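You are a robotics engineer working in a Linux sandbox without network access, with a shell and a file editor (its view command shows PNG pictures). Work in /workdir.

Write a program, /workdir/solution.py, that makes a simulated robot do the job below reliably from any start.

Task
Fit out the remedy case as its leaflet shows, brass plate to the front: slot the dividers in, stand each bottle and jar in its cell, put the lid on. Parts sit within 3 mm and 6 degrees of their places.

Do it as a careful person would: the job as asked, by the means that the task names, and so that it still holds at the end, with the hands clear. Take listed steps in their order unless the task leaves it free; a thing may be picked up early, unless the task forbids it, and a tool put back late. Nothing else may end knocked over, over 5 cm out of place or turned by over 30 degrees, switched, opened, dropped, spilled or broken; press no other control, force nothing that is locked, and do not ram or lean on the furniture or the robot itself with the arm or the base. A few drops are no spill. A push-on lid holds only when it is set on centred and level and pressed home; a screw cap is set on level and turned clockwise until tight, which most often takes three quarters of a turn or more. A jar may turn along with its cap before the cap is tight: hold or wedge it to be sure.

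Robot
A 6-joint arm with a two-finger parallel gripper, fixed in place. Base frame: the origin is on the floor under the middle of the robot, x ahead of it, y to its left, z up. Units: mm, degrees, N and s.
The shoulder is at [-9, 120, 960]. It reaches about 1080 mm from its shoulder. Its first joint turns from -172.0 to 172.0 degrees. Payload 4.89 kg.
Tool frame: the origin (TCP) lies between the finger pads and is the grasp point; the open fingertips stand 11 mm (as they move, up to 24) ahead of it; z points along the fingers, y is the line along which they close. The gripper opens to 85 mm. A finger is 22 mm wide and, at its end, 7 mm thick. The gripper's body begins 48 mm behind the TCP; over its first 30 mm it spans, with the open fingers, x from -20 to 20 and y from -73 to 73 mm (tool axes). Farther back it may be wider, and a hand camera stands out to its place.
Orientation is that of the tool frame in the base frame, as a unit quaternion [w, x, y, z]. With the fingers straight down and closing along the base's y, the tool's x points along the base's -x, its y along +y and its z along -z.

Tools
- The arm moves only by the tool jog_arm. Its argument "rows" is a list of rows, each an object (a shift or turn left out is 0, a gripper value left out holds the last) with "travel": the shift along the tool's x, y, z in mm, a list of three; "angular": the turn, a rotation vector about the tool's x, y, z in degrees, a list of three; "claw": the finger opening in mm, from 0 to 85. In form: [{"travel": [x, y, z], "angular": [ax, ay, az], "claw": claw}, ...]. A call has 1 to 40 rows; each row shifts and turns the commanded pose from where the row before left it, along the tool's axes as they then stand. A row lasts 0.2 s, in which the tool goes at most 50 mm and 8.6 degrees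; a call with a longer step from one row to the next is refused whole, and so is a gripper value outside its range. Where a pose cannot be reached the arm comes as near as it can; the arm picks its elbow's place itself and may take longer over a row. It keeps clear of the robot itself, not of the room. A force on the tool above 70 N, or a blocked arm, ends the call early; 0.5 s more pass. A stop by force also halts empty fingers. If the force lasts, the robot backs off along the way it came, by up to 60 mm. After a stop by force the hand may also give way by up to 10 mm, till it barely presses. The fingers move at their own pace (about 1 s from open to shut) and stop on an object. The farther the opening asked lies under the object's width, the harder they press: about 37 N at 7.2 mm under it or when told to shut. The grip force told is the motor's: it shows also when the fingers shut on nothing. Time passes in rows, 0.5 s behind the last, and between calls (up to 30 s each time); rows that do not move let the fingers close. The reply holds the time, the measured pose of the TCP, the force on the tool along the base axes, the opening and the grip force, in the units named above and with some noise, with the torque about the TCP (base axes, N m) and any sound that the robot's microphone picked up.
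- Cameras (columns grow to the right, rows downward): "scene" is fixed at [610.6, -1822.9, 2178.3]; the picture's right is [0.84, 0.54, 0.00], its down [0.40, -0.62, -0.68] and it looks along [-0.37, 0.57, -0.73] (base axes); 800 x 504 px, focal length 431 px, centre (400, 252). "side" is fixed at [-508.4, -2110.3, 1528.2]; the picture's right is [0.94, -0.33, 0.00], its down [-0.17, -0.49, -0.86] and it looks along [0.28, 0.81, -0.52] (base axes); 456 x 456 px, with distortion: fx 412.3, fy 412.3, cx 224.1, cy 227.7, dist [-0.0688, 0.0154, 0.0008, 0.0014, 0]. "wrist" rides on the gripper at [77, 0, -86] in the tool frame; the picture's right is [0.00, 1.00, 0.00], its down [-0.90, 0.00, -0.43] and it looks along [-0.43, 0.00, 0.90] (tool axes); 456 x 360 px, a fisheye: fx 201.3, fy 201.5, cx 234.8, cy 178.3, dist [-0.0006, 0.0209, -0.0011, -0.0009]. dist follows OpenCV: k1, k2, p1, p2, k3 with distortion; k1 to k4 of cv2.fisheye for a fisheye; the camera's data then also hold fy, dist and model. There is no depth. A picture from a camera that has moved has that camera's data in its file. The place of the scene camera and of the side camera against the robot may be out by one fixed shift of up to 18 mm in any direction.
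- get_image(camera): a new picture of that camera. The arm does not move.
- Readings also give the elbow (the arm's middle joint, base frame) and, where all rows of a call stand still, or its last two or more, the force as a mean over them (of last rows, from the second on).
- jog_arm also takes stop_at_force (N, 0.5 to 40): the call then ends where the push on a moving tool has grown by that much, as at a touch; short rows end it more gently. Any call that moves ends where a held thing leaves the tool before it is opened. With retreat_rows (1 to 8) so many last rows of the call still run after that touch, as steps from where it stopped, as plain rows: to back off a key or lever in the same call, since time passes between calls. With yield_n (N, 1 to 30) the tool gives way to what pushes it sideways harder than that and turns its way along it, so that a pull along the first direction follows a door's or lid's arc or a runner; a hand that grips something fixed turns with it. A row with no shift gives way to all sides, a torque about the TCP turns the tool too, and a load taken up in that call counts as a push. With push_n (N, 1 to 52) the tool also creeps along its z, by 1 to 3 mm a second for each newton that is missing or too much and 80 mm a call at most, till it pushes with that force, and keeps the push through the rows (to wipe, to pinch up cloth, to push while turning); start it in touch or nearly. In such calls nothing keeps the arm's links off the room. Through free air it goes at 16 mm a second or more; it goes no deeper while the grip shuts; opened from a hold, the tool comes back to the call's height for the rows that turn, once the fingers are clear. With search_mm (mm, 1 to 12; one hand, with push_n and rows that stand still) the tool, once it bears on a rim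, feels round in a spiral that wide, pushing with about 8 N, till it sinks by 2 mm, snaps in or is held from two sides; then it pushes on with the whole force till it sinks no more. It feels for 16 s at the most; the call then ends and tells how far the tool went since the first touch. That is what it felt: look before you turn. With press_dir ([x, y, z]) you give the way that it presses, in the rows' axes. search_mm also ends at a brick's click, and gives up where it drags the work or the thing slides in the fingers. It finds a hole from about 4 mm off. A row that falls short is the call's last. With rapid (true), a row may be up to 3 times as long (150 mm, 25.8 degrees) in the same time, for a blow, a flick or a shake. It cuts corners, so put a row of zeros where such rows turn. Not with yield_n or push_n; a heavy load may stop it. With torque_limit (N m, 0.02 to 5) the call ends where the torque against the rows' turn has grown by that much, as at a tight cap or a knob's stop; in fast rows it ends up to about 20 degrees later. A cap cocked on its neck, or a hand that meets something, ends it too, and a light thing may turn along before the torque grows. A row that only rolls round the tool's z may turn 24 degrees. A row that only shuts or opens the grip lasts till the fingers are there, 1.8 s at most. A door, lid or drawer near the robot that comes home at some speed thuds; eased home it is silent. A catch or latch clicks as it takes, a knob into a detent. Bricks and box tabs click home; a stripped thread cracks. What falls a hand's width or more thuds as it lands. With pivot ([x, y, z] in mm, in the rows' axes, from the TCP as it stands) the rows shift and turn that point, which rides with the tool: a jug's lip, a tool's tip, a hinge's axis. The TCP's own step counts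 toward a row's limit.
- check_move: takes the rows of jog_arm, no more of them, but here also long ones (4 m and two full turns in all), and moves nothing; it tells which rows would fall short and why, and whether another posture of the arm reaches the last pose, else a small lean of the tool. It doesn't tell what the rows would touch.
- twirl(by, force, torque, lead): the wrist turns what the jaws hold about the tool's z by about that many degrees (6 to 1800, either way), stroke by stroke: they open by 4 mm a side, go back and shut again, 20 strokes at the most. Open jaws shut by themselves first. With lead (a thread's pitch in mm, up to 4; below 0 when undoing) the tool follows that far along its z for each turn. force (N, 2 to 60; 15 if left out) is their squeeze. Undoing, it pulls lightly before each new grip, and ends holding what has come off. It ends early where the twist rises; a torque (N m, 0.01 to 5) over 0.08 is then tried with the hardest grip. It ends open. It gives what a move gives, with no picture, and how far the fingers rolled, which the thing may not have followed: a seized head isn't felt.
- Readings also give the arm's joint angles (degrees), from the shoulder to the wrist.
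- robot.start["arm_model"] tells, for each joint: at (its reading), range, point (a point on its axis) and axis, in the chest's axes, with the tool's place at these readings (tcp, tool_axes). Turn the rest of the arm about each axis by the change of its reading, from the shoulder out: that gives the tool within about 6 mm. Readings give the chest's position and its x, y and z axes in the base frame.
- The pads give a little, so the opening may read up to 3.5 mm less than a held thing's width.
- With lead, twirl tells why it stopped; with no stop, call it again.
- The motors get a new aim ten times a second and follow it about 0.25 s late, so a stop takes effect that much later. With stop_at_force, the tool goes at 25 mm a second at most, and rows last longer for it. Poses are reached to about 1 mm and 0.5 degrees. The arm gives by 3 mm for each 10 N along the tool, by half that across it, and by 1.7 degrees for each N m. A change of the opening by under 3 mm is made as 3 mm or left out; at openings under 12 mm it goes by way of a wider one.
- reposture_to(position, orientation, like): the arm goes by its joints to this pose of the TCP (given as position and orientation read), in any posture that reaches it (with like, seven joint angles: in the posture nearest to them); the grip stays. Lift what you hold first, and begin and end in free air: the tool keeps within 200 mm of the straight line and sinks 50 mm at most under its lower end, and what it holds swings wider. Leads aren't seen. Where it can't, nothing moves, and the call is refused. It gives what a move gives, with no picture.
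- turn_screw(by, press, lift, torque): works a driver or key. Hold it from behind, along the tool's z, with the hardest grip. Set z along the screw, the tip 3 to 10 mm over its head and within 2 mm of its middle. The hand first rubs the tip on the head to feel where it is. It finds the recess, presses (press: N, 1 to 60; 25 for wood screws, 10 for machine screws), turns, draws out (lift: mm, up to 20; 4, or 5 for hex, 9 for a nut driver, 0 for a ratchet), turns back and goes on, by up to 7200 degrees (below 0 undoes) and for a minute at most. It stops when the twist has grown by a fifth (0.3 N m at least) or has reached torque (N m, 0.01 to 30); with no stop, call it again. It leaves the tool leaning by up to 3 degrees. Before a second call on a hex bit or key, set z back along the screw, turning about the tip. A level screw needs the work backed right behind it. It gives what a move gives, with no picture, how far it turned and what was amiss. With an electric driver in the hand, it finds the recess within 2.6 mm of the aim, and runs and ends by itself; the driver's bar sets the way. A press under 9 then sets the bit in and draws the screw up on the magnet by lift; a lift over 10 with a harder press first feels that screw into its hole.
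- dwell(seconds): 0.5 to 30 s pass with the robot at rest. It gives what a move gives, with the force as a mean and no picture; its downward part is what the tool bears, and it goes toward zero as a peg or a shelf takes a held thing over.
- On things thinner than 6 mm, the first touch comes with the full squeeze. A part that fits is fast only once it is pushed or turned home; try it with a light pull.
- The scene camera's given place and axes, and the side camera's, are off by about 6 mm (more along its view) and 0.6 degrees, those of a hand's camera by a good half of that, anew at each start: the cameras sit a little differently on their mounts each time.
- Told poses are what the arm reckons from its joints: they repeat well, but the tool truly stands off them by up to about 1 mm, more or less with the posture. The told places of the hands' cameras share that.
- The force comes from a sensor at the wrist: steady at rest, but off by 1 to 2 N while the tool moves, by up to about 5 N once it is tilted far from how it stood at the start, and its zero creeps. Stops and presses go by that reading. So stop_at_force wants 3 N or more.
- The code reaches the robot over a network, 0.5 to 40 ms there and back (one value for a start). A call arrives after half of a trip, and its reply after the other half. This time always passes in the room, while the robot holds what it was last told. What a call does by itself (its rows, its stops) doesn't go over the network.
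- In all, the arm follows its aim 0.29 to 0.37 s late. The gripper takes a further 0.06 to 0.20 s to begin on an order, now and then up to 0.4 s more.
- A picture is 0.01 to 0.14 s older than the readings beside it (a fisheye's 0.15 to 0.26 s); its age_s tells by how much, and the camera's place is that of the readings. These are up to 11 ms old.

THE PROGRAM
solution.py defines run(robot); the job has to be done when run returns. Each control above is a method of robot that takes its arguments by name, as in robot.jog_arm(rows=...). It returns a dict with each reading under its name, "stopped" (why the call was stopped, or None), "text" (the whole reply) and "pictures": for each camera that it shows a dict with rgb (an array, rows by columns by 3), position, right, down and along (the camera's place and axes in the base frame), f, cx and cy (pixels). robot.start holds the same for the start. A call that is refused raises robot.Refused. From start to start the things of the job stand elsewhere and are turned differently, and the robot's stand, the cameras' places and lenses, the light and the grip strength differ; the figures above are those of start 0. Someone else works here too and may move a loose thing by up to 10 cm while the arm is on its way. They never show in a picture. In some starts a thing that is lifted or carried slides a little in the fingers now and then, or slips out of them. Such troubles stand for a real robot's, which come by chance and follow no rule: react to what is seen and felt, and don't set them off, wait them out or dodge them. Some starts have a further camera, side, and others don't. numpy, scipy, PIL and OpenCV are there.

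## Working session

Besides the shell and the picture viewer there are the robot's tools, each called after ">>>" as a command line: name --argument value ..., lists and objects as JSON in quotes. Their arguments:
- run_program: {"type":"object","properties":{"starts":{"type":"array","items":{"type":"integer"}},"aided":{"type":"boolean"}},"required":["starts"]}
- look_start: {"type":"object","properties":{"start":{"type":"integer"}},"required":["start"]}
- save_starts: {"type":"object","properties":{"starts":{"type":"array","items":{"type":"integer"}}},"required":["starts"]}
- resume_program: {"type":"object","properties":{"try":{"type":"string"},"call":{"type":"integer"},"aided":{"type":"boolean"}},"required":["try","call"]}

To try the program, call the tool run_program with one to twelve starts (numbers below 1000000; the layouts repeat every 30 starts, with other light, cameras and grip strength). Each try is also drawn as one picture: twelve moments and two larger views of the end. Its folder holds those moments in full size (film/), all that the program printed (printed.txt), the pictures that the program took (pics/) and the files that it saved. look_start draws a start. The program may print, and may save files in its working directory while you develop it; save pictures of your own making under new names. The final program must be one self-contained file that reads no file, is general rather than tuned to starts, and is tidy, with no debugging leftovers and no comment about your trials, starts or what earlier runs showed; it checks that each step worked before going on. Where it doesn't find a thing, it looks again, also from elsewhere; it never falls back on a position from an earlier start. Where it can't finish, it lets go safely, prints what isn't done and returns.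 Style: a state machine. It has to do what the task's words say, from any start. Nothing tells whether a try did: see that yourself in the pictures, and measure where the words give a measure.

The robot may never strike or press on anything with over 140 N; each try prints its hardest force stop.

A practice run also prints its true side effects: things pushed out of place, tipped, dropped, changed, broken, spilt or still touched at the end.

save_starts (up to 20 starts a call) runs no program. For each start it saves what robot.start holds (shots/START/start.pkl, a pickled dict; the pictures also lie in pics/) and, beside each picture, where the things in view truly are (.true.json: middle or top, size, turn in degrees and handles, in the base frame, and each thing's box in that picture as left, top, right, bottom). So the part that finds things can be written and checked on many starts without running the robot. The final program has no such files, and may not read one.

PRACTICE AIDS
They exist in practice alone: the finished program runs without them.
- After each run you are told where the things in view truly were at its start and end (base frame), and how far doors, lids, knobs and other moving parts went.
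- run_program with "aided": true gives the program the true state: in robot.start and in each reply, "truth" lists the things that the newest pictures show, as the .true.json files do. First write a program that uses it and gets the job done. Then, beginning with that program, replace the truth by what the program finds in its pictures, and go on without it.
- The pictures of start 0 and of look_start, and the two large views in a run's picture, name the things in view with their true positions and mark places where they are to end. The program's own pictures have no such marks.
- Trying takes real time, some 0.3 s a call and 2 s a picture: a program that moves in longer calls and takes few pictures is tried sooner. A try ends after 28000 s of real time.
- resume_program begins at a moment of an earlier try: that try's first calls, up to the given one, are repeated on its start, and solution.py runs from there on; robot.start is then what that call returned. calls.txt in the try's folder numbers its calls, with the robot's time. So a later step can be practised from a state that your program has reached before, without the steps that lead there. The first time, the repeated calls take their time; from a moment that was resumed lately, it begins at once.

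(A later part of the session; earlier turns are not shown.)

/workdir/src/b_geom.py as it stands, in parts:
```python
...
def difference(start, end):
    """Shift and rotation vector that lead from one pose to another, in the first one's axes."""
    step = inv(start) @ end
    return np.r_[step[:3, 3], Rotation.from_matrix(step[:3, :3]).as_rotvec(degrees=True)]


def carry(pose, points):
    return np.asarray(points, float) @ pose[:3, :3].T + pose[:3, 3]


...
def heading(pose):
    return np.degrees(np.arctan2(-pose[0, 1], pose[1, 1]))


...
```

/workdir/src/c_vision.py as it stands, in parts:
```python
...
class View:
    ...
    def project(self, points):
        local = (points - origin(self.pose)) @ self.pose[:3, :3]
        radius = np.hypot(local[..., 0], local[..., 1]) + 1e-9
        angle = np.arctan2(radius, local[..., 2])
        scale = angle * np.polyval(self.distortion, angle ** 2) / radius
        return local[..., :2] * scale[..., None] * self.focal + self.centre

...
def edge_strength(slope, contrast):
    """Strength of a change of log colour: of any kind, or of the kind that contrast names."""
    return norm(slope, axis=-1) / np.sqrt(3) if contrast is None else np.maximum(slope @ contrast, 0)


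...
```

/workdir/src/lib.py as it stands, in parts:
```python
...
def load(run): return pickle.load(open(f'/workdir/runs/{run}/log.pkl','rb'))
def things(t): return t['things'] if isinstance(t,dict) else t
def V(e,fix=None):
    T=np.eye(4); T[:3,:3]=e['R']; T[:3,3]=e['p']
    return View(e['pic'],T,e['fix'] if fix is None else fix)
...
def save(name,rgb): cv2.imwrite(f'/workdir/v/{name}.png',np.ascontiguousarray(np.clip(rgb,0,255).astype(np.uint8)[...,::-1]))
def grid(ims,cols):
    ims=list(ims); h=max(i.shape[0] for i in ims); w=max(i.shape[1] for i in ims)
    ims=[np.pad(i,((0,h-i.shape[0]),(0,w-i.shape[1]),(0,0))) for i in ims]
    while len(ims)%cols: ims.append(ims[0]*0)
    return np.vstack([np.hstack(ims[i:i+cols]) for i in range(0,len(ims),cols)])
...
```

>>> run_program --starts '[90,91,92,93,95,97,98,100,101,102,104,105]' --aided true

```text
start 90: the program ran to its end; ended at 291 s after 266 calls; force stops 0; side effects: none; picture: runs/018_start90/film.png
truly, at the start (base frame, mm): short divider middle [760.0, 537.0, 775.0], turned -86.0 degrees; short divider middle [763.0, 497.0, 775.0], turned -86.0 degrees; short divider middle [766.0, 457.0, 775.0], turned -86.0 degrees; short divider middle [769.0, 418.0, 775.0], turned -86.0 degrees; long divider middle [857.0, 485.0, 775.0], turned -86.0 degrees; hawthorn tincture bottle middle [647.0, 57.0, 791.0], turned -86.0 degrees; valerian tincture bottle middle [602.0, 449.0, 791.0], turned -10.0 degrees; arnica tincture bottle middle [726.0, -57.0, 791.0], turned -86.0 degrees; thyme tincture bottle middle [682.0, 381.0, 791.0], turned -86.0 degrees; yarrow tincture bottle middle [666.0, -122.0, 791.0], turned -86.0 degrees; corked violet jar middle [613.0, 556.0, 792.0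], turned -86.0 degrees; corked marigold jar middle [719.0, -109.0, 792.0], turned -168.0 degrees; corked sage jar middle [657.0, -2.0, 792.0], turned -86.0 degrees; corked rose jar middle [620.0, 401.0, 792.0], turned -86.0 degrees; corked linden jar middle [719.0, 33.0, 792.0], turned -86.0 degrees; case lid middle [859.0, -22.0, 796.0], turned -86.0 degrees
truly, at the end (base frame, mm): short divider middle [742.0, 285.0, 782.0], turned -85.0 degrees; short divider middle [745.0, 245.0, 782.0], turned -85.0 degrees; short divider middle [748.0, 205.0, 782.0], turned -85.0 degrees; short divider middle [752.0, 166.0, 782.0], turned -85.0 degrees; long divider middle [858.0, 485.0, 775.0], turned -86.0 degrees; hawthorn tincture bottle middle [647.0, 57.0, 791.0], turned -86.0 degrees; valerian tincture bottle middle [602.0, 449.0, 791.0], turned -10.0 degrees; arnica tincture bottle middle [726.0, -57.0, 791.0], turned -86.0 degrees; thyme tincture bottle middle [682.0, 381.0, 791.0], turned -86.0 degrees; yarrow tincture bottle middle [666.0, -122.0, 791.0], turned -86.0 degrees; corked violet jar middle [613.0, 556.0, 792.0], turned -86.0 degrees; corked marigold jar middle [719.0, -109.0, 792.0], turned -168.0 degrees; corked sage jar middle [657.0, -2.0, 792.0], turned -86.0 degrees; corked rose jar middle [620.0, 401.0, 792.0], turned -86.0 degrees; corked linden jar middle [719.0, 33.0, 792.0], turned -86.0 degrees; case lid middle [859.0, -22.0, 796.0], turned -86.0 degrees

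start 91: the program ran to its end; ended at 294 s after 337 calls; force stops 0; side effects: none; picture: runs/018_start91/film.png
truly, at the start (base frame, mm): short divider middle [748.0, 346.0, 775.0], turned -94.0 degrees; short divider middle [745.0, 306.0, 775.0], turned -94.0 degrees; short divider middle [743.0, 266.0, 775.0], turned -94.0 degrees; short divider middle [740.0, 226.0, 775.0], turned -94.0 degrees; long divider middle [837.0, 280.0, 775.0], turned -94.0 degrees; hawthorn tincture bottle middle [568.0, -113.0, 791.0], turned -94.0 degrees; valerian tincture bottle middle [599.0, 296.0, 791.0], turned -94.0 degrees; arnica tincture bottle middle [648.0, -235.0, 791.0], turned 163.0 degrees; thyme tincture bottle middle [648.0, 202.0, 791.0], turned -94.0 degrees; yarrow tincture bottle middle [576.0, -276.0, 791.0], turned -8.0 degrees; corked violet jar middle [605.0, 385.0, 792.0], turned -94.0 degrees; corked marigold jar middle [632.0, -298.0, 792.0], turned -94.0 degrees; corked sage jar middle [569.0, -174.0, 792.0], turned -94.0 degrees; corked rose jar middle [590.0, 231.0, 792.0], turned -94.0 degrees; corked linden jar middle [636.0, -148.0, 792.0], turned -94.0 degrees; case lid middle [767.0, -221.0, 796.0], turned -94.0 degrees
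truly, at the end (base frame, mm): short divider middle [718.0, 198.0, 761.0], turned -93.0 degrees; short divider middle [745.0, 306.0, 775.0], turned -94.0 degrees; short divider middle [694.0, -27.0, 787.0], turned -98.0 degrees; short divider middle [742.0, 178.0, 760.0], turned -82.0 degrees; long divider middle [817.0, 247.0, 772.0], turned -94.0 degrees; hawthorn tincture bottle middle [568.0, -113.0, 791.0], turned -94.0 degrees; valerian tincture bottle middle [599.0, 296.0, 791.0], turned -94.0 degrees; arnica tincture bottle middle [648.0, -235.0, 791.0], turned 163.0 degrees; thyme tincture bottle middle [648.0, 202.0, 791.0], turned -94.0 degrees; yarrow tincture bottle middle [576.0, -276.0, 791.0], turned -8.0 degrees; corked violet jar middle [605.0, 385.0, 792.0], turned -94.0 degrees; corked marigold jar middle [632.0, -298.0, 792.0], turned -94.0 degrees; corked sage jar middle [569.0, -174.0, 792.0], turned -94.0 degrees; corked rose jar middle [590.0, 231.0, 792.0], turned -94.0 degrees; corked linden jar middle [636.0, -148.0, 792.0], turned -94.0 degrees; case lid middle [767.0, -221.0, 796.0], turned -94.0 degrees

start 92: the program ran to its end; ended at 303 s after 266 calls; force stops 0; side effects: none; picture: runs/018_start92/film.png
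truly, at the start (base frame, mm): short divider middle [747.0, 302.0, 775.0], turned -98.0 degrees; short divider middle [742.0, 263.0, 775.0], turned -98.0 degrees; short divider middle [736.0, 223.0, 775.0], turned -98.0 degrees; short divider middle [731.0, 183.0, 775.0], turned -98.0 degrees; long divider middle [831.0, 230.0, 775.0], turned -98.0 degrees; hawthorn tincture bottle middle [518.0, -142.0, 791.0], turned -14.0 degrees; valerian tincture bottle middle [595.0, 262.0, 791.0], turned -98.0 degrees; arnica tincture bottle middle [589.0, -272.0, 791.0], turned -98.0 degrees; thyme tincture bottle middle [638.0, 165.0, 791.0], turned -98.0 degrees; yarrow tincture bottle middle [517.0, -323.0, 791.0], turned -98.0 degrees; corked violet jar middle [607.0, 351.0, 792.0], turned -98.0 degrees; corked marigold jar middle [586.0, -332.0, 792.0], turned -98.0 degrees; corked sage jar middle [533.0, -204.0, 792.0], turned -98.0 degrees; corked rose jar middle [582.0, 198.0, 792.0], turned -98.0 degrees; corked linden jar middle [590.0, -196.0, 792.0], turned 29.0 degrees; case lid middle [726.0, -265.0, 796.0], turned -98.0 degrees
truly, at the end (base frame, mm): short divider middle [677.0, 59.0, 782.0], turned -97.0 degrees; short divider middle [673.0, 19.0, 782.0], turned -98.0 degrees; short divider middle [667.0, -20.0, 782.0], turned -97.0 degrees; short divider middle [662.0, -60.0, 782.0], turned -97.0 degrees; long divider middle [832.0, 239.0, 781.0], turned -98.0 degrees; hawthorn tincture bottle middle [518.0, -142.0, 791.0], turned -14.0 degrees; valerian tincture bottle middle [595.0, 262.0, 791.0], turned -98.0 degrees; arnica tincture bottle middle [589.0, -272.0, 791.0], turned -98.0 degrees; thyme tincture bottle middle [638.0, 165.0, 791.0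], turned -98.0 degrees; yarrow tincture bottle middle [517.0, -323.0, 791.0], turned -98.0 degrees; corked violet jar middle [607.0, 351.0, 792.0], turned -98.0 degrees; corked marigold jar middle [586.0, -332.0, 792.0], turned -98.0 degrees; corked sage jar middle [533.0, -204.0, 792.0], turned -98.0 degrees; corked rose jar middle [582.0, 198.0, 792.0], turned -98.0 degrees; corked linden jar middle [590.0, -196.0, 792.0], turned 29.0 degrees; case lid middle [726.0, -265.0, 796.0], turned -98.0 degrees

start 93: the program ran to its end; ended at 281 s after 305 calls; force stops 0; side effects: none; picture: runs/018_start93/film.png
truly, at the start (base frame, mm): short divider middle [709.0, 382.0, 775.0], turned -86.0 degrees; short divider middle [712.0, 342.0, 775.0], turned -86.0 degrees; short divider middle [715.0, 302.0, 775.0], turned -86.0 degrees; short divider middle [718.0, 262.0, 775.0], turned -86.0 degrees; long divider middle [806.0, 328.0, 775.0], turned -86.0 degrees; hawthorn tincture bottle middle [593.0, -98.0, 791.0], turned -86.0 degrees; valerian tincture bottle middle [586.0, 313.0, 791.0], turned 139.0 degrees; arnica tincture bottle middle [671.0, -213.0, 791.0], turned -86.0 degrees; thyme tincture bottle middle [630.0, 226.0, 791.0], turned -86.0 degrees; yarrow tincture bottle middle [610.0, -277.0, 791.0], turned -86.0 degrees; corked violet jar middle [563.0, 401.0, 792.0], turned -86.0 degrees; corked marigold jar middle [680.0, -272.0, 792.0], turned -86.0 degrees; corked sage jar middle [602.0, -157.0, 792.0], turned -86.0 degrees; corked rose jar middle [569.0, 246.0, 792.0], turned -86.0 degrees; corked linden jar middle [665.0, -123.0, 792.0], turned -86.0 degrees; case lid middle [804.0, -178.0, 796.0], turned -86.0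 degrees
truly, at the end (base frame, mm): short divider middle [699.0, 145.0, 789.0], turned -86.0 degrees; short divider middle [703.0, 98.0, 802.0], turned -86.0 degrees; short divider middle [697.0, 50.0, 782.0], turned -86.0 degrees; short divider middle [700.0, 10.0, 782.0], turned -86.0 degrees; long divider middle [806.0, 333.0, 781.0], turned -86.0 degrees; hawthorn tincture bottle middle [593.0, -98.0, 791.0], turned -86.0 degrees; valerian tincture bottle middle [586.0, 313.0, 791.0], turned 139.0 degrees; arnica tincture bottle middle [671.0, -213.0, 791.0], turned -86.0 degrees; thyme tincture bottle middle [630.0, 226.0, 791.0], turned -86.0 degrees; yarrow tincture bottle middle [610.0, -277.0, 791.0], turned -86.0 degrees; corked violet jar middle [563.0, 401.0, 792.0], turned -86.0 degrees; corked marigold jar middle [680.0, -272.0, 792.0], turned -86.0 degrees; corked sage jar middle [602.0, -157.0, 792.0], turned -86.0 degrees; corked rose jar middle [569.0, 246.0, 792.0], turned -86.0 degrees; corked linden jar middle [665.0, -123.0, 792.0], turned -86.0 degrees; case lid middle [804.0, -178.0, 796.0], turned -86.0 degrees

start 95: the program ran to its end; ended at 276 s after 288 calls; force stops 0; side effects: none; picture: runs/018_start95/film.png
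truly, at the start (base frame, mm): short divider middle [810.0, 262.0, 775.0], turned -96.0 degrees; short divider middle [806.0, 223.0, 775.0], turned -96.0 degrees; short divider middle [801.0, 183.0, 775.0], turned -96.0 degrees; short divider middle [796.0, 143.0, 775.0], turned -96.0 degrees; long divider middle [896.0, 192.0, 775.0], turned -96.0 degrees; hawthorn tincture bottle middle [608.0, -188.0, 791.0], turned -96.0 degrees; valerian tincture bottle middle [659.0, 219.0, 791.0], turned -96.0 degrees; arnica tincture bottle middle [685.0, -308.0, 791.0], turned -97.0 degrees; thyme tincture bottle middle [711.0, 139.0, 791.0], turned 144.0 degrees; yarrow tincture bottle middle [593.0, -367.0, 791.0], turned -96.0 degrees; corked violet jar middle [669.0, 308.0, 792.0], turned -96.0 degrees; corked marigold jar middle [653.0, -390.0, 792.0], turned 47.0 degrees; corked sage jar middle [606.0, -248.0, 792.0], turned -96.0 degrees; corked rose jar middle [647.0, 155.0, 792.0], turned -96.0 degrees; corked linden jar middle [680.0, -241.0, 792.0], turned 70.0 degrees; case lid middle [801.0, -305.0, 796.0], turned -96.0 degrees
truly, at the end (base frame, mm): short divider middle [814.0, 264.0, 780.0], turned -97.0 degrees; short divider middle [806.0, 224.0, 775.0], turned -96.0 degrees; short divider middle [800.0, 182.0, 775.0], turned -96.0 degrees; short divider middle [734.0, -102.0, 782.0], turned -97.0 degrees; long divider middle [742.0, -83.0, 816.0], turned -96.0 degrees; hawthorn tincture bottle middle [608.0, -188.0, 791.0], turned -96.0 degrees; valerian tincture bottle middle [659.0, 219.0, 791.0], turned -96.0 degrees; arnica tincture bottle middle [685.0, -308.0, 791.0], turned -97.0 degrees; thyme tincture bottle middle [711.0, 139.0, 791.0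], turned 144.0 degrees; yarrow tincture bottle middle [593.0, -367.0, 791.0], turned -96.0 degrees; corked violet jar middle [669.0, 308.0, 792.0], turned -96.0 degrees; corked marigold jar middle [653.0, -390.0, 792.0], turned 47.0 degrees; corked sage jar middle [606.0, -248.0, 792.0], turned -96.0 degrees; corked rose jar middle [647.0, 155.0, 792.0], turned -96.0 degrees; corked linden jar middle [680.0, -241.0, 792.0], turned 70.0 degrees; case lid middle [801.0, -305.0, 796.0], turned -96.0 degrees

start 97: the program ran to its end; ended at 302 s after 327 calls; force stops 0; side effects: none; picture: runs/018_start97/film.png
truly, at the start (base frame, mm): short divider middle [703.0, 460.0, 775.0], turned -82.0 degrees; short divider middle [709.0, 421.0, 775.0], turned -82.0 degrees; short divider middle [715.0, 381.0, 775.0], turned -82.0 degrees; short divider middle [721.0, 342.0, 775.0], turned -82.0 degrees; long divider middle [804.0, 415.0, 775.0], turned -82.0 degrees; hawthorn tincture bottle middle [623.0, -26.0, 791.0], turned -82.0 degrees; valerian tincture bottle middle [568.0, 380.0, 791.0], turned -82.0 degrees; arnica tincture bottle middle [710.0, -135.0, 791.0], turned -82.0 degrees; thyme tincture bottle middle [636.0, 299.0, 791.0], turned -82.0 degrees; yarrow tincture bottle middle [654.0, -204.0, 791.0], turned -82.0 degrees; corked violet jar middle [555.0, 469.0, 792.0], turned -82.0 degrees; corked marigold jar middle [707.0, -192.0, 792.0], turned 58.0 degrees; corked sage jar middle [637.0, -85.0, 792.0], turned -82.0 degrees; corked rose jar middle [573.0, 315.0, 792.0], turned -82.0 degrees; corked linden jar middle [707.0, -63.0, 792.0], turned -148.0 degrees; case lid middle [840.0, -91.0, 796.0], turned -82.0 degrees
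truly, at the end (base frame, mm): short divider middle [705.0, 457.0, 786.0], turned -84.0 degrees; short divider middle [696.0, 400.0, 768.0], turned -73.0 degrees; short divider middle [714.0, 378.0, 780.0], turned -82.0 degrees; short divider middle [721.0, 88.0, 782.0], turned -82.0 degrees; long divider middle [726.0, 138.0, 809.0], turned -83.0 degrees; hawthorn tincture bottle middle [623.0, -27.0, 791.0], turned -82.0 degrees; valerian tincture bottle middle [568.0, 380.0, 791.0], turned -82.0 degrees; arnica tincture bottle middle [710.0, -135.0, 791.0], turned -82.0 degrees; thyme tincture bottle middle [636.0, 299.0, 791.0], turned -82.0 degrees; yarrow tincture bottle middle [654.0, -204.0, 791.0], turned -82.0 degrees; corked violet jar middle [555.0, 469.0, 792.0], turned -82.0 degrees; corked marigold jar middle [707.0, -192.0, 792.0], turned 58.0 degrees; corked sage jar middle [637.0, -85.0, 792.0], turned -82.0 degrees; corked rose jar middle [573.0, 315.0, 792.0], turned -82.0 degrees; corked linden jar middle [707.0, -63.0, 792.0], turned -148.0 degrees; case lid middle [840.0, -91.0, 796.0], turned -82.0 degrees

start 98: the program ran to its end; ended at 281 s after 299 calls; force stops 0; side effects: none; picture: runs/018_start98/film.png
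truly, at the start (base frame, mm): short divider middle [623.0, 494.0, 775.0], turned -81.0 degrees; short divider middle [629.0, 454.0, 775.0], turned -81.0 degrees; short divider middle [636.0, 415.0, 775.0], turned -81.0 degrees; short divider middle [643.0, 376.0, 775.0], turned -81.0 degrees; long divider middle [724.0, 450.0, 775.0], turned -81.0 degrees; hawthorn tincture bottle middle [539.0, 7.0, 791.0], turned -64.0 degrees; valerian tincture bottle middle [490.0, 411.0, 791.0], turned -81.0 degrees; arnica tincture bottle middle [627.0, -105.0, 791.0], turned 37.0 degrees; thyme tincture bottle middle [559.0, 331.0, 791.0], turned -81.0 degrees; yarrow tincture bottle middle [586.0, -171.0, 791.0], turned -81.0 degrees; corked violet jar middle [456.0, 514.0, 792.0], turned 158.0 degrees; corked marigold jar middle [655.0, -160.0, 792.0], turned -81.0 degrees; corked sage jar middle [567.0, -53.0, 792.0], turned -81.0 degrees; corked rose jar middle [480.0, 355.0, 792.0], turned -154.0 degrees; corked linden jar middle [626.0, -12.0, 792.0], turned -81.0 degrees; case lid middle [770.0, -54.0, 796.0], turned -81.0 degrees
truly, at the end (base frame, mm): short divider middle [633.0, 254.0, 790.0], turned -81.0 degrees; short divider middle [629.0, 450.0, 786.0], turned -80.0 degrees; short divider middle [641.0, 162.0, 782.0], turned -80.0 degrees; short divider middle [648.0, 123.0, 782.0], turned -80.0 degrees; long divider middle [761.0, 458.0, 751.0], turned -81.0 degrees; hawthorn tincture bottle middle [538.0, 7.0, 791.0], turned -64.0 degrees; valerian tincture bottle middle [490.0, 411.0, 791.0], turned -81.0 degrees; arnica tincture bottle middle [627.0, -105.0, 791.0], turned 37.0 degrees; thyme tincture bottle middle [559.0, 331.0, 791.0], turned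 -81.0 degrees; yarrow tincture bottle middle [586.0, -171.0, 791.0], turned -81.0 degrees; corked violet jar middle [456.0, 514.0, 792.0], turned 158.0 degrees; corked marigold jar middle [655.0, -160.0, 792.0], turned -81.0 degrees; corked sage jar middle [567.0, -53.0, 792.0], turned -81.0 degrees; corked rose jar middle [480.0, 355.0, 792.0], turned -154.0 degrees; corked linden jar middle [626.0, -12.0, 792.0], turned -81.0 degrees; case lid middle [770.0, -54.0, 796.0], turned -81.0 degrees

start 100: the program ran to its end; ended at 290 s after 328 calls; force stops 0; side effects: none; picture: runs/018_start100/film.png
truly, at the start (base frame, mm): short divider middle [555.0, 624.0, 775.0], turned -76.0 degrees; short divider middle [565.0, 585.0, 775.0], turned -76.0 degrees; short divider middle [575.0, 546.0, 775.0], turned -76.0 degrees; short divider middle [584.0, 508.0, 775.0], turned -76.0 degrees; long divider middle [660.0, 589.0, 775.0], turned -76.0 degrees; hawthorn tincture bottle middle [525.0, 132.0, 791.0], turned -76.0 degrees; valerian tincture bottle middle [429.0, 530.0, 791.0], turned -76.0 degrees; arnica tincture bottle middle [622.0, 32.0, 791.0], turned -76.0 degrees; thyme tincture bottle middle [505.0, 456.0, 791.0], turned -76.0 degrees; yarrow tincture bottle middle [574.0, -42.0, 791.0], turned -76.0 degrees; corked violet jar middle [407.0, 618.0, 792.0], turned -76.0 degrees; corked marigold jar middle [642.0, -25.0, 792.0], turned -76.0 degrees; corked sage jar middle [544.0, 75.0, 792.0], turned -76.0 degrees; corked rose jar middle [440.0, 466.0, 792.0], turned -76.0 degrees; corked linden jar middle [600.0, 120.0, 792.0], turned -76.0 degrees; case lid middle [747.0, 90.0, 796.0], turned -76.0 degrees
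truly, at the end (base frame, mm): short divider middle [578.0, 478.0, 762.0], turned -76.0 degrees; short divider middle [584.0, 365.0, 764.0], turned -156.0 degrees; short divider middle [562.0, 561.0, 768.0], turned -76.0 degrees; short divider middle [611.0, 256.0, 782.0], turned -76.0 degrees; long divider middle [659.0, 595.0, 786.0], turned -78.0 degrees; hawthorn tincture bottle middle [525.0, 132.0, 791.0], turned -76.0 degrees; valerian tincture bottle middle [429.0, 530.0, 791.0], turned -76.0 degrees; arnica tincture bottle middle [622.0, 32.0, 791.0], turned -76.0 degrees; thyme tincture bottle middle [505.0, 456.0, 791.0], turned -76.0 degrees; yarrow tincture bottle middle [574.0, -42.0, 791.0], turned -76.0 degrees; corked violet jar middle [407.0, 617.0, 792.0], turned -76.0 degrees; corked marigold jar middle [642.0, -25.0, 792.0], turned -76.0 degrees; corked sage jar middle [544.0, 75.0, 792.0], turned -76.0 degrees; corked rose jar middle [440.0, 466.0, 792.0], turned -76.0 degrees; corked linden jar middle [600.0, 120.0, 792.0], turned -76.0 degrees; case lid middle [747.0, 90.0, 796.0], turned -76.0 degrees

start 101: the program ran to its end; ended at 306 s after 352 calls; force stops 0; side effects: none; picture: runs/018_start101/film.png
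truly, at the start (base frame, mm): short divider middle [613.0, 557.0, 775.0], turned -78.0 degrees; short divider middle [622.0, 517.0, 775.0], turned -78.0 degrees; short divider middle [630.0, 478.0, 775.0], turned -78.0 degrees; short divider middle [639.0, 439.0, 775.0], turned -78.0 degrees; long divider middle [717.0, 518.0, 775.0], turned -78.0 degrees; hawthorn tincture bottle middle [586.0, 59.0, 791.0], turned -105.0 degrees; valerian tincture bottle middle [484.0, 467.0, 791.0], turned -78.0 degrees; arnica tincture bottle middle [651.0, -39.0, 791.0], turned -144.0 degrees; thyme tincture bottle middle [557.0, 391.0, 791.0], turned -78.0 degrees; yarrow tincture bottle middle [610.0, -109.0, 791.0], turned -78.0 degrees; corked violet jar middle [467.0, 531.0, 792.0], turned -142.0 degrees; corked marigold jar middle [667.0, -115.0, 792.0], turned 29.0 degrees; corked sage jar middle [580.0, -10.0, 792.0], turned 141.0 degrees; corked rose jar middle [493.0, 403.0, 792.0], turned -78.0 degrees; corked linden jar middle [641.0, 51.0, 792.0], turned -78.0 degrees; case lid middle [787.0, 16.0, 796.0], turned -78.0 degrees
truly, at the end (base frame, mm): short divider middle [615.0, 562.0, 786.0], turned -78.0 degrees; short divider middle [623.0, 322.0, 802.0], turned -78.0 degrees; short divider middle [649.0, 227.0, 782.0], turned -78.0 degrees; short divider middle [638.0, 439.0, 780.0], turned -77.0 degrees; long divider middle [760.0, 527.0, 749.0], turned -77.0 degrees; hawthorn tincture bottle middle [586.0, 60.0, 791.0], turned -105.0 degrees; valerian tincture bottle middle [484.0, 467.0, 791.0], turned -78.0 degrees; arnica tincture bottle middle [651.0, -39.0, 791.0], turned -144.0 degrees; thyme tincture bottle middle [557.0, 391.0, 791.0],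 turned -78.0 degrees; yarrow tincture bottle middle [610.0, -109.0, 791.0], turned -78.0 degrees; corked violet jar middle [467.0, 531.0, 792.0], turned -142.0 degrees; corked marigold jar middle [667.0, -115.0, 792.0], turned 29.0 degrees; corked sage jar middle [580.0, -10.0, 792.0], turned 141.0 degrees; corked rose jar middle [493.0, 403.0, 792.0], turned -78.0 degrees; corked linden jar middle [641.0, 51.0, 792.0], turned -78.0 degrees; case lid middle [787.0, 16.0, 796.0], turned -78.0 degrees

start 102: the program ran to its end; ended at 287 s after 266 calls; force stops 0; side effects: none; picture: runs/018_start102/film.png
truly, at the start (base frame, mm): short divider middle [733.0, 331.0, 775.0], turned -91.0 degrees; short divider middle [732.0, 291.0, 775.0], turned -91.0 degrees; short divider middle [732.0, 251.0, 775.0], turned -91.0 degrees; short divider middle [731.0, 211.0, 775.0], turned -91.0 degrees; long divider middle [825.0, 269.0, 775.0], turned -91.0 degrees; hawthorn tincture bottle middle [576.0, -137.0, 791.0], turned -91.0 degrees; valerian tincture bottle middle [605.0, 268.0, 791.0], turned -123.0 degrees; arnica tincture bottle middle [644.0, -258.0, 791.0], turned -91.0 degrees; thyme tincture bottle middle [641.0, 172.0, 791.0], turned -45.0 degrees; yarrow tincture bottle middle [578.0, -317.0, 791.0], turned -91.0 degrees; corked violet jar middle [588.0, 363.0, 792.0], turned -91.0 degrees; corked marigold jar middle [648.0, -318.0, 792.0], turned -91.0 degrees; corked sage jar middle [580.0, -197.0, 792.0], turned -91.0 degrees; corked rose jar middle [581.0, 208.0, 792.0], turned -91.0 degrees; corked linden jar middle [645.0, -168.0, 792.0], turned -91.0 degrees; case lid middle [779.0, -235.0, 796.0], turned -91.0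 degrees
truly, at the end (base frame, mm): short divider middle [691.0, 82.0, 782.0], turned -91.0 degrees; short divider middle [691.0, 42.0, 782.0], turned -91.0 degrees; short divider middle [690.0, 1.0, 782.0], turned -91.0 degrees; short divider middle [690.0, -38.0, 782.0], turned -91.0 degrees; long divider middle [871.0, 273.0, 749.0], turned -93.0 degrees; hawthorn tincture bottle middle [576.0, -137.0, 791.0], turned -91.0 degrees; valerian tincture bottle middle [605.0, 268.0, 791.0], turned -123.0 degrees; arnica tincture bottle middle [644.0, -258.0, 791.0], turned -91.0 degrees; thyme tincture bottle middle [641.0, 172.0, 791.0], turned -45.0 degrees; yarrow tincture bottle middle [578.0, -317.0, 791.0], turned -91.0 degrees; corked violet jar middle [588.0, 363.0, 792.0], turned -91.0 degrees; corked marigold jar middle [648.0, -318.0, 792.0], turned -91.0 degrees; corked sage jar middle [580.0, -197.0, 792.0], turned -91.0 degrees; corked rose jar middle [581.0, 208.0, 792.0], turned -91.0 degrees; corked linden jar middle [645.0, -168.0, 792.0], turned -91.0 degrees; case lid middle [779.0, -235.0, 796.0], turned -91.0 degrees

start 104: the program ran to its end; ended at 302 s after 303 calls; force stops 0; side effects: none; picture: runs/018_start104/film.png
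truly, at the start (base frame, mm): short divider middle [734.0, 313.0, 775.0], turned -97.0 degrees; short divider middle [729.0, 274.0, 775.0], turned -97.0 degrees; short divider middle [724.0, 234.0, 775.0], turned -97.0 degrees; short divider middle [719.0, 194.0, 775.0], turned -97.0 degrees; long divider middle [819.0, 243.0, 775.0], turned -97.0 degrees; hawthorn tincture bottle middle [515.0, -137.0, 791.0], turned 17.0 degrees; valerian tincture bottle middle [583.0, 271.0, 791.0], turned -97.0 degrees; arnica tincture bottle middle [585.0, -249.0, 791.0], turned -29.0 degrees; thyme tincture bottle middle [626.0, 175.0, 791.0], turned -97.0 degrees; yarrow tincture bottle middle [511.0, -314.0, 791.0], turned -97.0 degrees; corked violet jar middle [594.0, 361.0, 792.0], turned -97.0 degrees; corked marigold jar middle [581.0, -323.0, 792.0], turned -97.0 degrees; corked sage jar middle [526.0, -195.0, 792.0], turned -97.0 degrees; corked rose jar middle [570.0, 207.0, 792.0], turned -97.0 degrees; corked linden jar middle [594.0, -173.0, 792.0], turned -97.0 degrees; case lid middle [720.0, -254.0, 796.0], turned -97.0 degrees
truly, at the end (base frame, mm): short divider middle [731.0, 314.0, 780.0], turned -98.0 degrees; short divider middle [667.0, 62.0, 764.0], turned -170.0 degrees; short divider middle [657.0, -10.0, 782.0], turned -98.0 degrees; short divider middle [652.0, -50.0, 782.0], turned -98.0 degrees; long divider middle [819.0, 242.0, 775.0], turned -97.0 degrees; hawthorn tincture bottle middle [515.0, -137.0, 791.0], turned 17.0 degrees; valerian tincture bottle middle [583.0, 271.0, 791.0], turned -97.0 degrees; arnica tincture bottle middle [585.0, -249.0, 791.0], turned -29.0 degrees; thyme tincture bottle middle [626.0, 175.0, 791.0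], turned -97.0 degrees; yarrow tincture bottle middle [511.0, -314.0, 791.0], turned -97.0 degrees; corked violet jar middle [594.0, 361.0, 792.0], turned -97.0 degrees; corked marigold jar middle [581.0, -323.0, 792.0], turned -97.0 degrees; corked sage jar middle [526.0, -195.0, 792.0], turned -97.0 degrees; corked rose jar middle [570.0, 207.0, 792.0], turned -97.0 degrees; corked linden jar middle [594.0, -173.0, 792.0], turned -97.0 degrees; case lid middle [720.0, -254.0, 796.0], turned -97.0 degrees

start 105: the program ran to its end; ended at 283 s after 340 calls; force stops 0; side effects: none; picture: runs/018_start105/film.png
truly, at the start (base frame, mm): short divider middle [644.0, 664.0, 775.0], turned -77.0 degrees; short divider middle [653.0, 625.0, 775.0], turned -77.0 degrees; short divider middle [662.0, 586.0, 775.0], turned -77.0 degrees; short divider middle [670.0, 547.0, 775.0], turned -77.0 degrees; long divider middle [748.0, 626.0, 775.0], turned -77.0 degrees; hawthorn tincture bottle middle [600.0, 173.0, 791.0], turned -77.0 degrees; valerian tincture bottle middle [516.0, 574.0, 791.0], turned -77.0 degrees; arnica tincture bottle middle [694.0, 71.0, 791.0], turned -77.0 degrees; thyme tincture bottle middle [602.0, 504.0, 791.0], turned 107.0 degrees; yarrow tincture bottle middle [653.0, 18.0, 791.0], turned 17.0 degrees; corked violet jar middle [496.0, 662.0, 792.0], turned -77.0 degrees; corked marigold jar middle [712.0, 13.0, 792.0], turned -77.0 degrees; corked sage jar middle [618.0, 115.0, 792.0], turned -77.0 degrees; corked rose jar middle [525.0, 510.0, 792.0], turned -77.0 degrees; corked linden jar middle [681.0, 143.0, 792.0], turned 19.0 degrees; case lid middle [821.0, 125.0, 796.0], turned -77.0 degrees
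truly, at the end (base frame, mm): short divider middle [641.0, 663.0, 781.0], turned -77.0 degrees; short divider middle [678.0, 342.0, 784.0], turned -126.0 degrees; short divider middle [661.0, 586.0, 775.0], turned -77.0 degrees; short divider middle [690.0, 295.0, 782.0], turned -78.0 degrees; long divider middle [691.0, 326.0, 813.0], turned -79.0 degrees; hawthorn tincture bottle middle [600.0, 173.0, 791.0], turned -77.0 degrees; valerian tincture bottle middle [516.0, 574.0, 791.0], turned -77.0 degrees; arnica tincture bottle middle [694.0, 71.0, 791.0], turned -77.0 degrees; thyme tincture bottle middle [602.0, 504.0, 791.0], turned 107.0 degrees; yarrow tincture bottle middle [653.0, 18.0, 791.0], turned 17.0 degrees; corked violet jar middle [496.0, 662.0, 792.0], turned -77.0 degrees; corked marigold jar middle [712.0, 13.0, 792.0], turned -77.0 degrees; corked sage jar middle [618.0, 115.0, 792.0], turned -77.0 degrees; corked rose jar middle [525.0, 510.0, 792.0], turned -77.0 degrees; corked linden jar middle [681.0, 143.0, 792.0], turned 19.0 degrees; case lid middle [821.0, 125.0, 796.0], turned -77.0 degrees
```

```bash
cd /workdir/src; ls -la ../runs/018*/log.pkl | wc -l; grep -h ease ../runs/018*/dev.txt | head -12; grep -h -c ease ../runs/018*/dev.txt | tr '\n' ' '; grep -h -E "trouble|draw_out" ../runs/018*/dev.txt; cat > t_d.py <<'E'
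exec(open('lib.py').read())
D=[]
for f in sorted(glob.glob('/workdir/runs/018*/log.pkl')):
    r=f.split('/')[3]; L=load(r); S=pickle.load(open(f.replace('log','snap'),'rb'))[-1]
    for name in [f'short divider {n}' for n in (1,2,3,4)]+['long divider']:
        g={k:[e for e in L if e['tag']==k+' '+name] for k in('record','after','close')}
        if len(g['close'])<4: continue
        old=[np.array(t['centre']) for e in g['record'] for t in things(e['truth']) if name[:4] in t['name']]
        new=[t for e in g['after']+g['close'] for t in things(e['truth']) if name[:4] in t['name']]
        home=g['record'][0]['part']
        t=max(new,key=lambda t:min(norm(t['centre']-o) for o in old)-1e-3*norm(t['centre']-carry(home,20*Z)))
        D.append(dict(run=r[9:],name=name,t=t,case=g['record'][0]['case'],home=home,snap=S,**g))
        print(len(D)-1,r[9:],name[:5]+name[-1],np.round(carry(inv(D[-1]['case']),t['centre'])),'yaw',round((t['yaw']+90-heading(D[-1]['case'])+180)%360-180),'tilt',t['tilt'],np.array(t['foot_top_z'])-752)
for i,d in enumerate(D): pickle.dump(d,open(f'/workdir/dev/drop{i}.pkl','wb'))
ims=[]
for i,d in enumerate(D):
    v=V(d['close'][0]); c=v.project(np.array(d['t']['centre'],float)); s=100 if 'short' in d['name'] else 220
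    im=cv2.resize(cv2.getRectSubPix((v.rgb-16).astype(np.uint8),(s,s),tuple(c)),(190,190),interpolation=cv2.INTER_CUBIC)
    cv2.putText(im,str(i),(3,14),0,0.5,(0,255,255),2); ims.append(im)
save('a',grid(ims,8))
E
python t_d.py
```

```text
12
release short divider 1 t 102.2
   ease [ 0.1  1.5 -0. ] moved 0.0 [ 0.1  1.5 -0. ]
   ease [-0.2 -1.2 -0.1] moved 0.0 [-0.2 -1.2 -0.1]
release short divider 1 t 101.2
release short divider 2 t 146.6
release short divider 3 t 192.3
release short divider 4 t 234.5
   ease [ 0.2 -1.8  0.1] moved -1.3 [-0.2 -1.2  0.3]
release short divider 1 t 106.3
   ease [ 0.1 -1.6  0. ] moved -1.2 [ 0.2 -0.4 -0.1]
release short divider 2 t 154.4
   ease [ 0.  -2.3  0.1] moved -1.3 [-0.2 -1.3  0.5]
2 1 4 7 1 4 0 5 5 1 5 3 trouble the part slipped out of the fingers
trouble the part slipped out of the fingers
trouble the part slipped out of the fingers
trouble the part slipped out of the fingers
0 100 short2 [ 24. 248.  15.] yaw 0 tilt 90 [14. 17.]
1 100 short3 [ 0. 53. 11.] yaw -79 tilt 90 [10. 13.]
2 100 short4 [ 20. 164.   9.] yaw 1 tilt 64 [-1. 20.]
3 100 long r [126. 259.  33.] yaw -1 tilt 0 [14. 54.]
4 101 short1 [ 33. 190.  27.] yaw 1 tilt 8 [ 3. 54.]
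5 101 short2 [ -0. -19.  29.] yaw 0 tilt 0 [10. 50.]
6 101 short3 [-6. 79. 49.] yaw 0 tilt 90 [10. 91.]
7 101 short4 [ 35. 315.  33.] yaw 0 tilt 0 [14. 54.]
8 101 long r [170. 251.  -4.] yaw 1 tilt 111 [-12.   6.]
9 102 long r [176. 254.  -5.] yaw -2 tilt 108 [-12.   6.]
10 104 short3 [-0. 53. 11.] yaw -72 tilt 90 [10. 13.]
11 104 short4 [ 29. 311.  27.] yaw 0 tilt 8 [ 3. 54.]
12 104 long r [126. 252.  22.] yaw 1 tilt 0 [ 3. 43.]
13 105 short2 [ 31. 231.  23.] yaw 2 tilt 0 [ 3. 43.]
14 105 short3 [-1. -7. 33.] yaw -90 tilt 103 [10. 57.]
15 105 short4 [ 27. 310.  29.] yaw 2 tilt 8 [ 3. 54.]
16 105 long r [  9. -30.  61.] yaw 0 tilt 19 [ 10. 113.]
17 90 long r [135. 249.  23.] yaw -1 tilt 0 [ 3. 43.]
18 91 short1 [ 35. 167.  10.] yaw 179 tilt 121 [-1. 23.]
19 91 short2 [  5. -66.  34.] yaw -5 tilt 93 [10. 60.]
20 91 short3 [ 37. 269.  22.] yaw -1 tilt 0 [ 3. 43.]
21 91 short4 [ 41. 142.   7.] yaw 11 tilt 70 [ 0. 16.]
22 91 long r [112. 215.  19.] yaw -1 tilt 2 [ 0. 40.]
23 92 long r [130. 258.  29.] yaw -1 tilt 3 [ 3. 54.]
24 93 short3 [ 9. 28. 50.] yaw 0 tilt 90 [10. 91.]
25 93 short4 [ 8. 75. 37.] yaw 0 tilt 90 [10. 64.]
26 93 long r [128. 255.  29.] yaw 0 tilt 3 [ 3. 54.]
27 95 short3 [ 38. 272.  23.] yaw 0 tilt 8 [ 3. 43.]
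28 95 short4 [ 42. 312.  28.] yaw -1 tilt 11 [ 3. 54.]
29 95 long r [  6. -40.  64.] yaw 0 tilt 21 [  9. 119.]
30 97 short2 [ 32. 230.  28.] yaw 1 tilt 8 [ 3. 54.]
31 97 short3 [ 16. 251.  16.] yaw 9 tilt 90 [14. 17.]
32 97 short4 [ 33. 307.  34.] yaw -1 tilt 0 [14. 54.]
33 97 long r [ 12. -12.  57.] yaw 0 tilt 16 [ 10. 104.]
34 98 short3 [ 36. 266.  33.] yaw 0 tilt 1 [14. 54.]
35 98 short4 [ 7. 72. 37.] yaw -1 tilt 77 [10. 65.]
36 98 long r [167. 252.  -2.] yaw -1 tilt 118 [-12.  10.]
```

View /workdir/v/a.png

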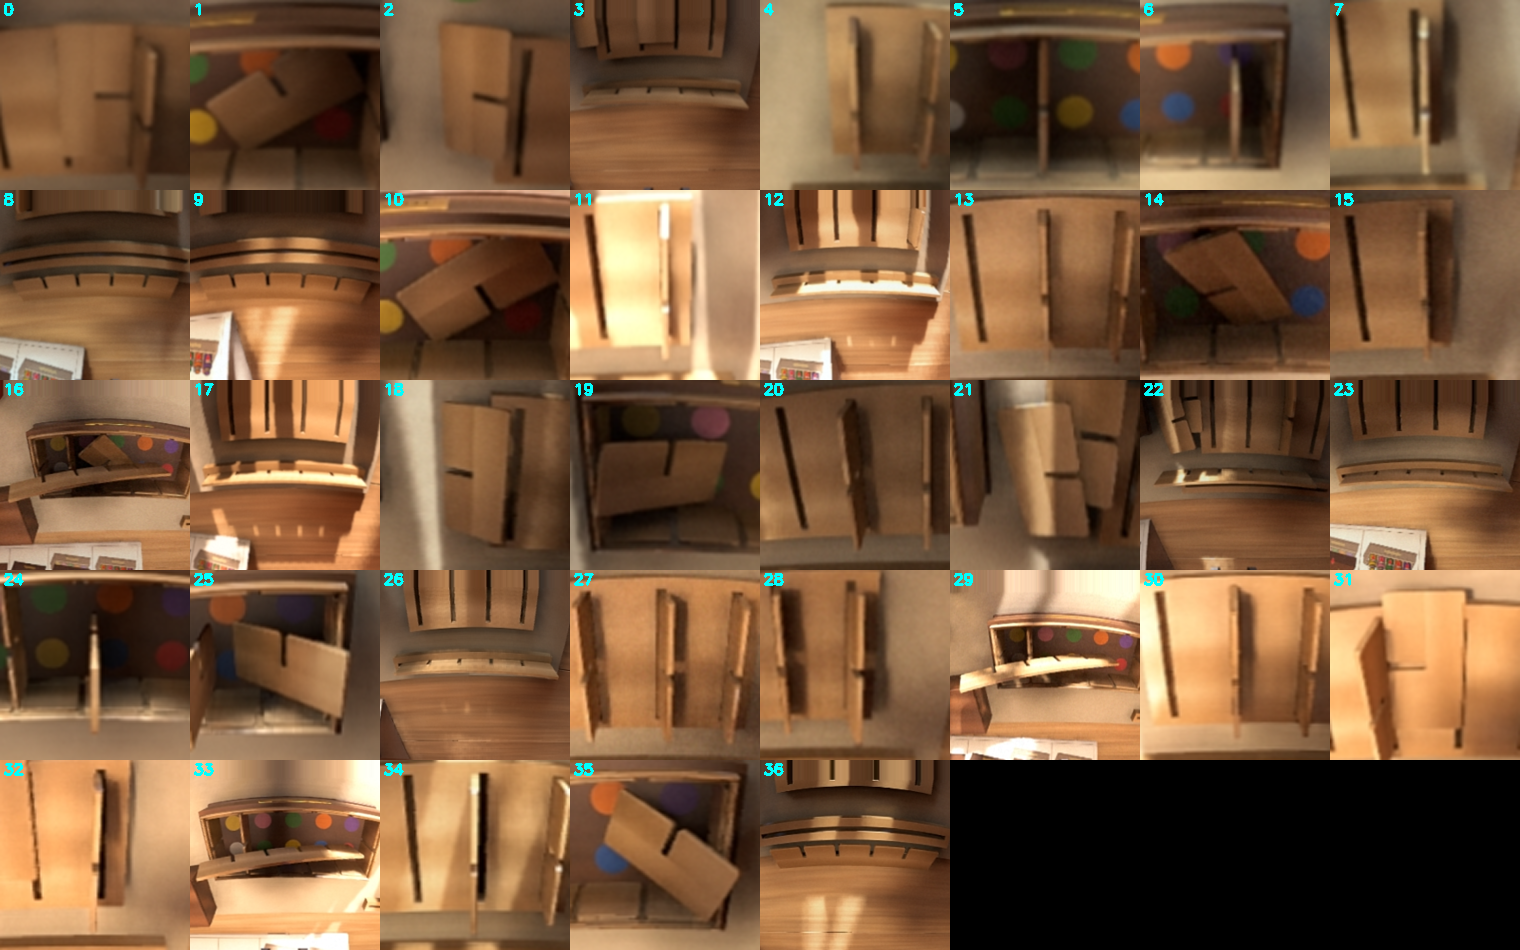

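```bash
cd /workdir/src; cat >> lib.py <<'E'
def drop(i): return pickle.load(open(f'/workdir/dev/drop{i}.pkl','rb'))
E
cat > t_a.py <<'E'
exec(open('lib.py').read())
def edge_maps(rgb):
    flat=cv2.GaussianBlur(np.log(rgb),(0,0),0.8)
    down,right=np.gradient(flat,axis=(0,1))
    return np.array([edge_strength(np.cos(a)*right+np.sin(a)*down,None) for a in np.arange(8)*np.pi/8])
ims=[]
for i in (0,8,11,18,24,13):
    d=drop(i)
    c=np.array(d['t']['centre'],float)
    k=int(np.argmin([norm(V(e).pose[:2,3]-c[:2]) for e in d['after']]))
    a,b=V(d['record'][k]),V(d['after'][k])
    print([np.round(difference(V(x).pose,V(y).pose),2).tolist() for x,y in zip(d['record'],d['after'])][::3])
    diff=np.log(b.rgb)-np.log(a.rgb); diff-=np.median(diff[60:250,80:380],axis=(0,1))
    new=np.maximum(edge_maps(b.rgb)-1.2*ndimage.maximum_filter(edge_maps(a.rgb),(1,3,3)),0).max(0)
    u=b.project(c)
    for im in (b.rgb-16,128+300*diff,np.repeat(new[...,None]*5000,3,2)):
        ims.append(cv2.resize(cv2.getRectSubPix(np.clip(im,0,255).astype(np.uint8),(170,130),tuple(u)),None,fx=1.5,fy=1.5))
save('a',grid(ims,6))
E
python t_a.py
```

```text
[[-0.59, 0.7, 0.4, -0.07, -0.09, -0.15], [-0.35, -0.41, 0.05, -0.25, 0.11, 0.07]]
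[[0.3, 0.64, -0.13, 0.13, -0.21, 0.19], [0.62, -0.51, -0.13, -0.08, -0.17, 0.24]]
[[-1.41, 0.18, 1.93, 0.4, 0.12, -0.06], [0.61, 1.31, -0.53, -0.21, 0.15, 0.05]]
[[-0.14, 1.08, 0.3, 0.2, -0.15, 0.17], [0.11, 0.5, -0.5, 0.04, -0.06, -0.15]]
[[0.46, -0.17, -0.67, 0.09, -0.17, 0.25], [-0.17, 1.11, 0.71, 0.2, -0.17, 0.21]]
[[0.9, -0.26, -0.69, -0.05, -0.09, -0.01], [0.69, -0.11, 0.19, 0.1, -0.17, -0.17]]
```

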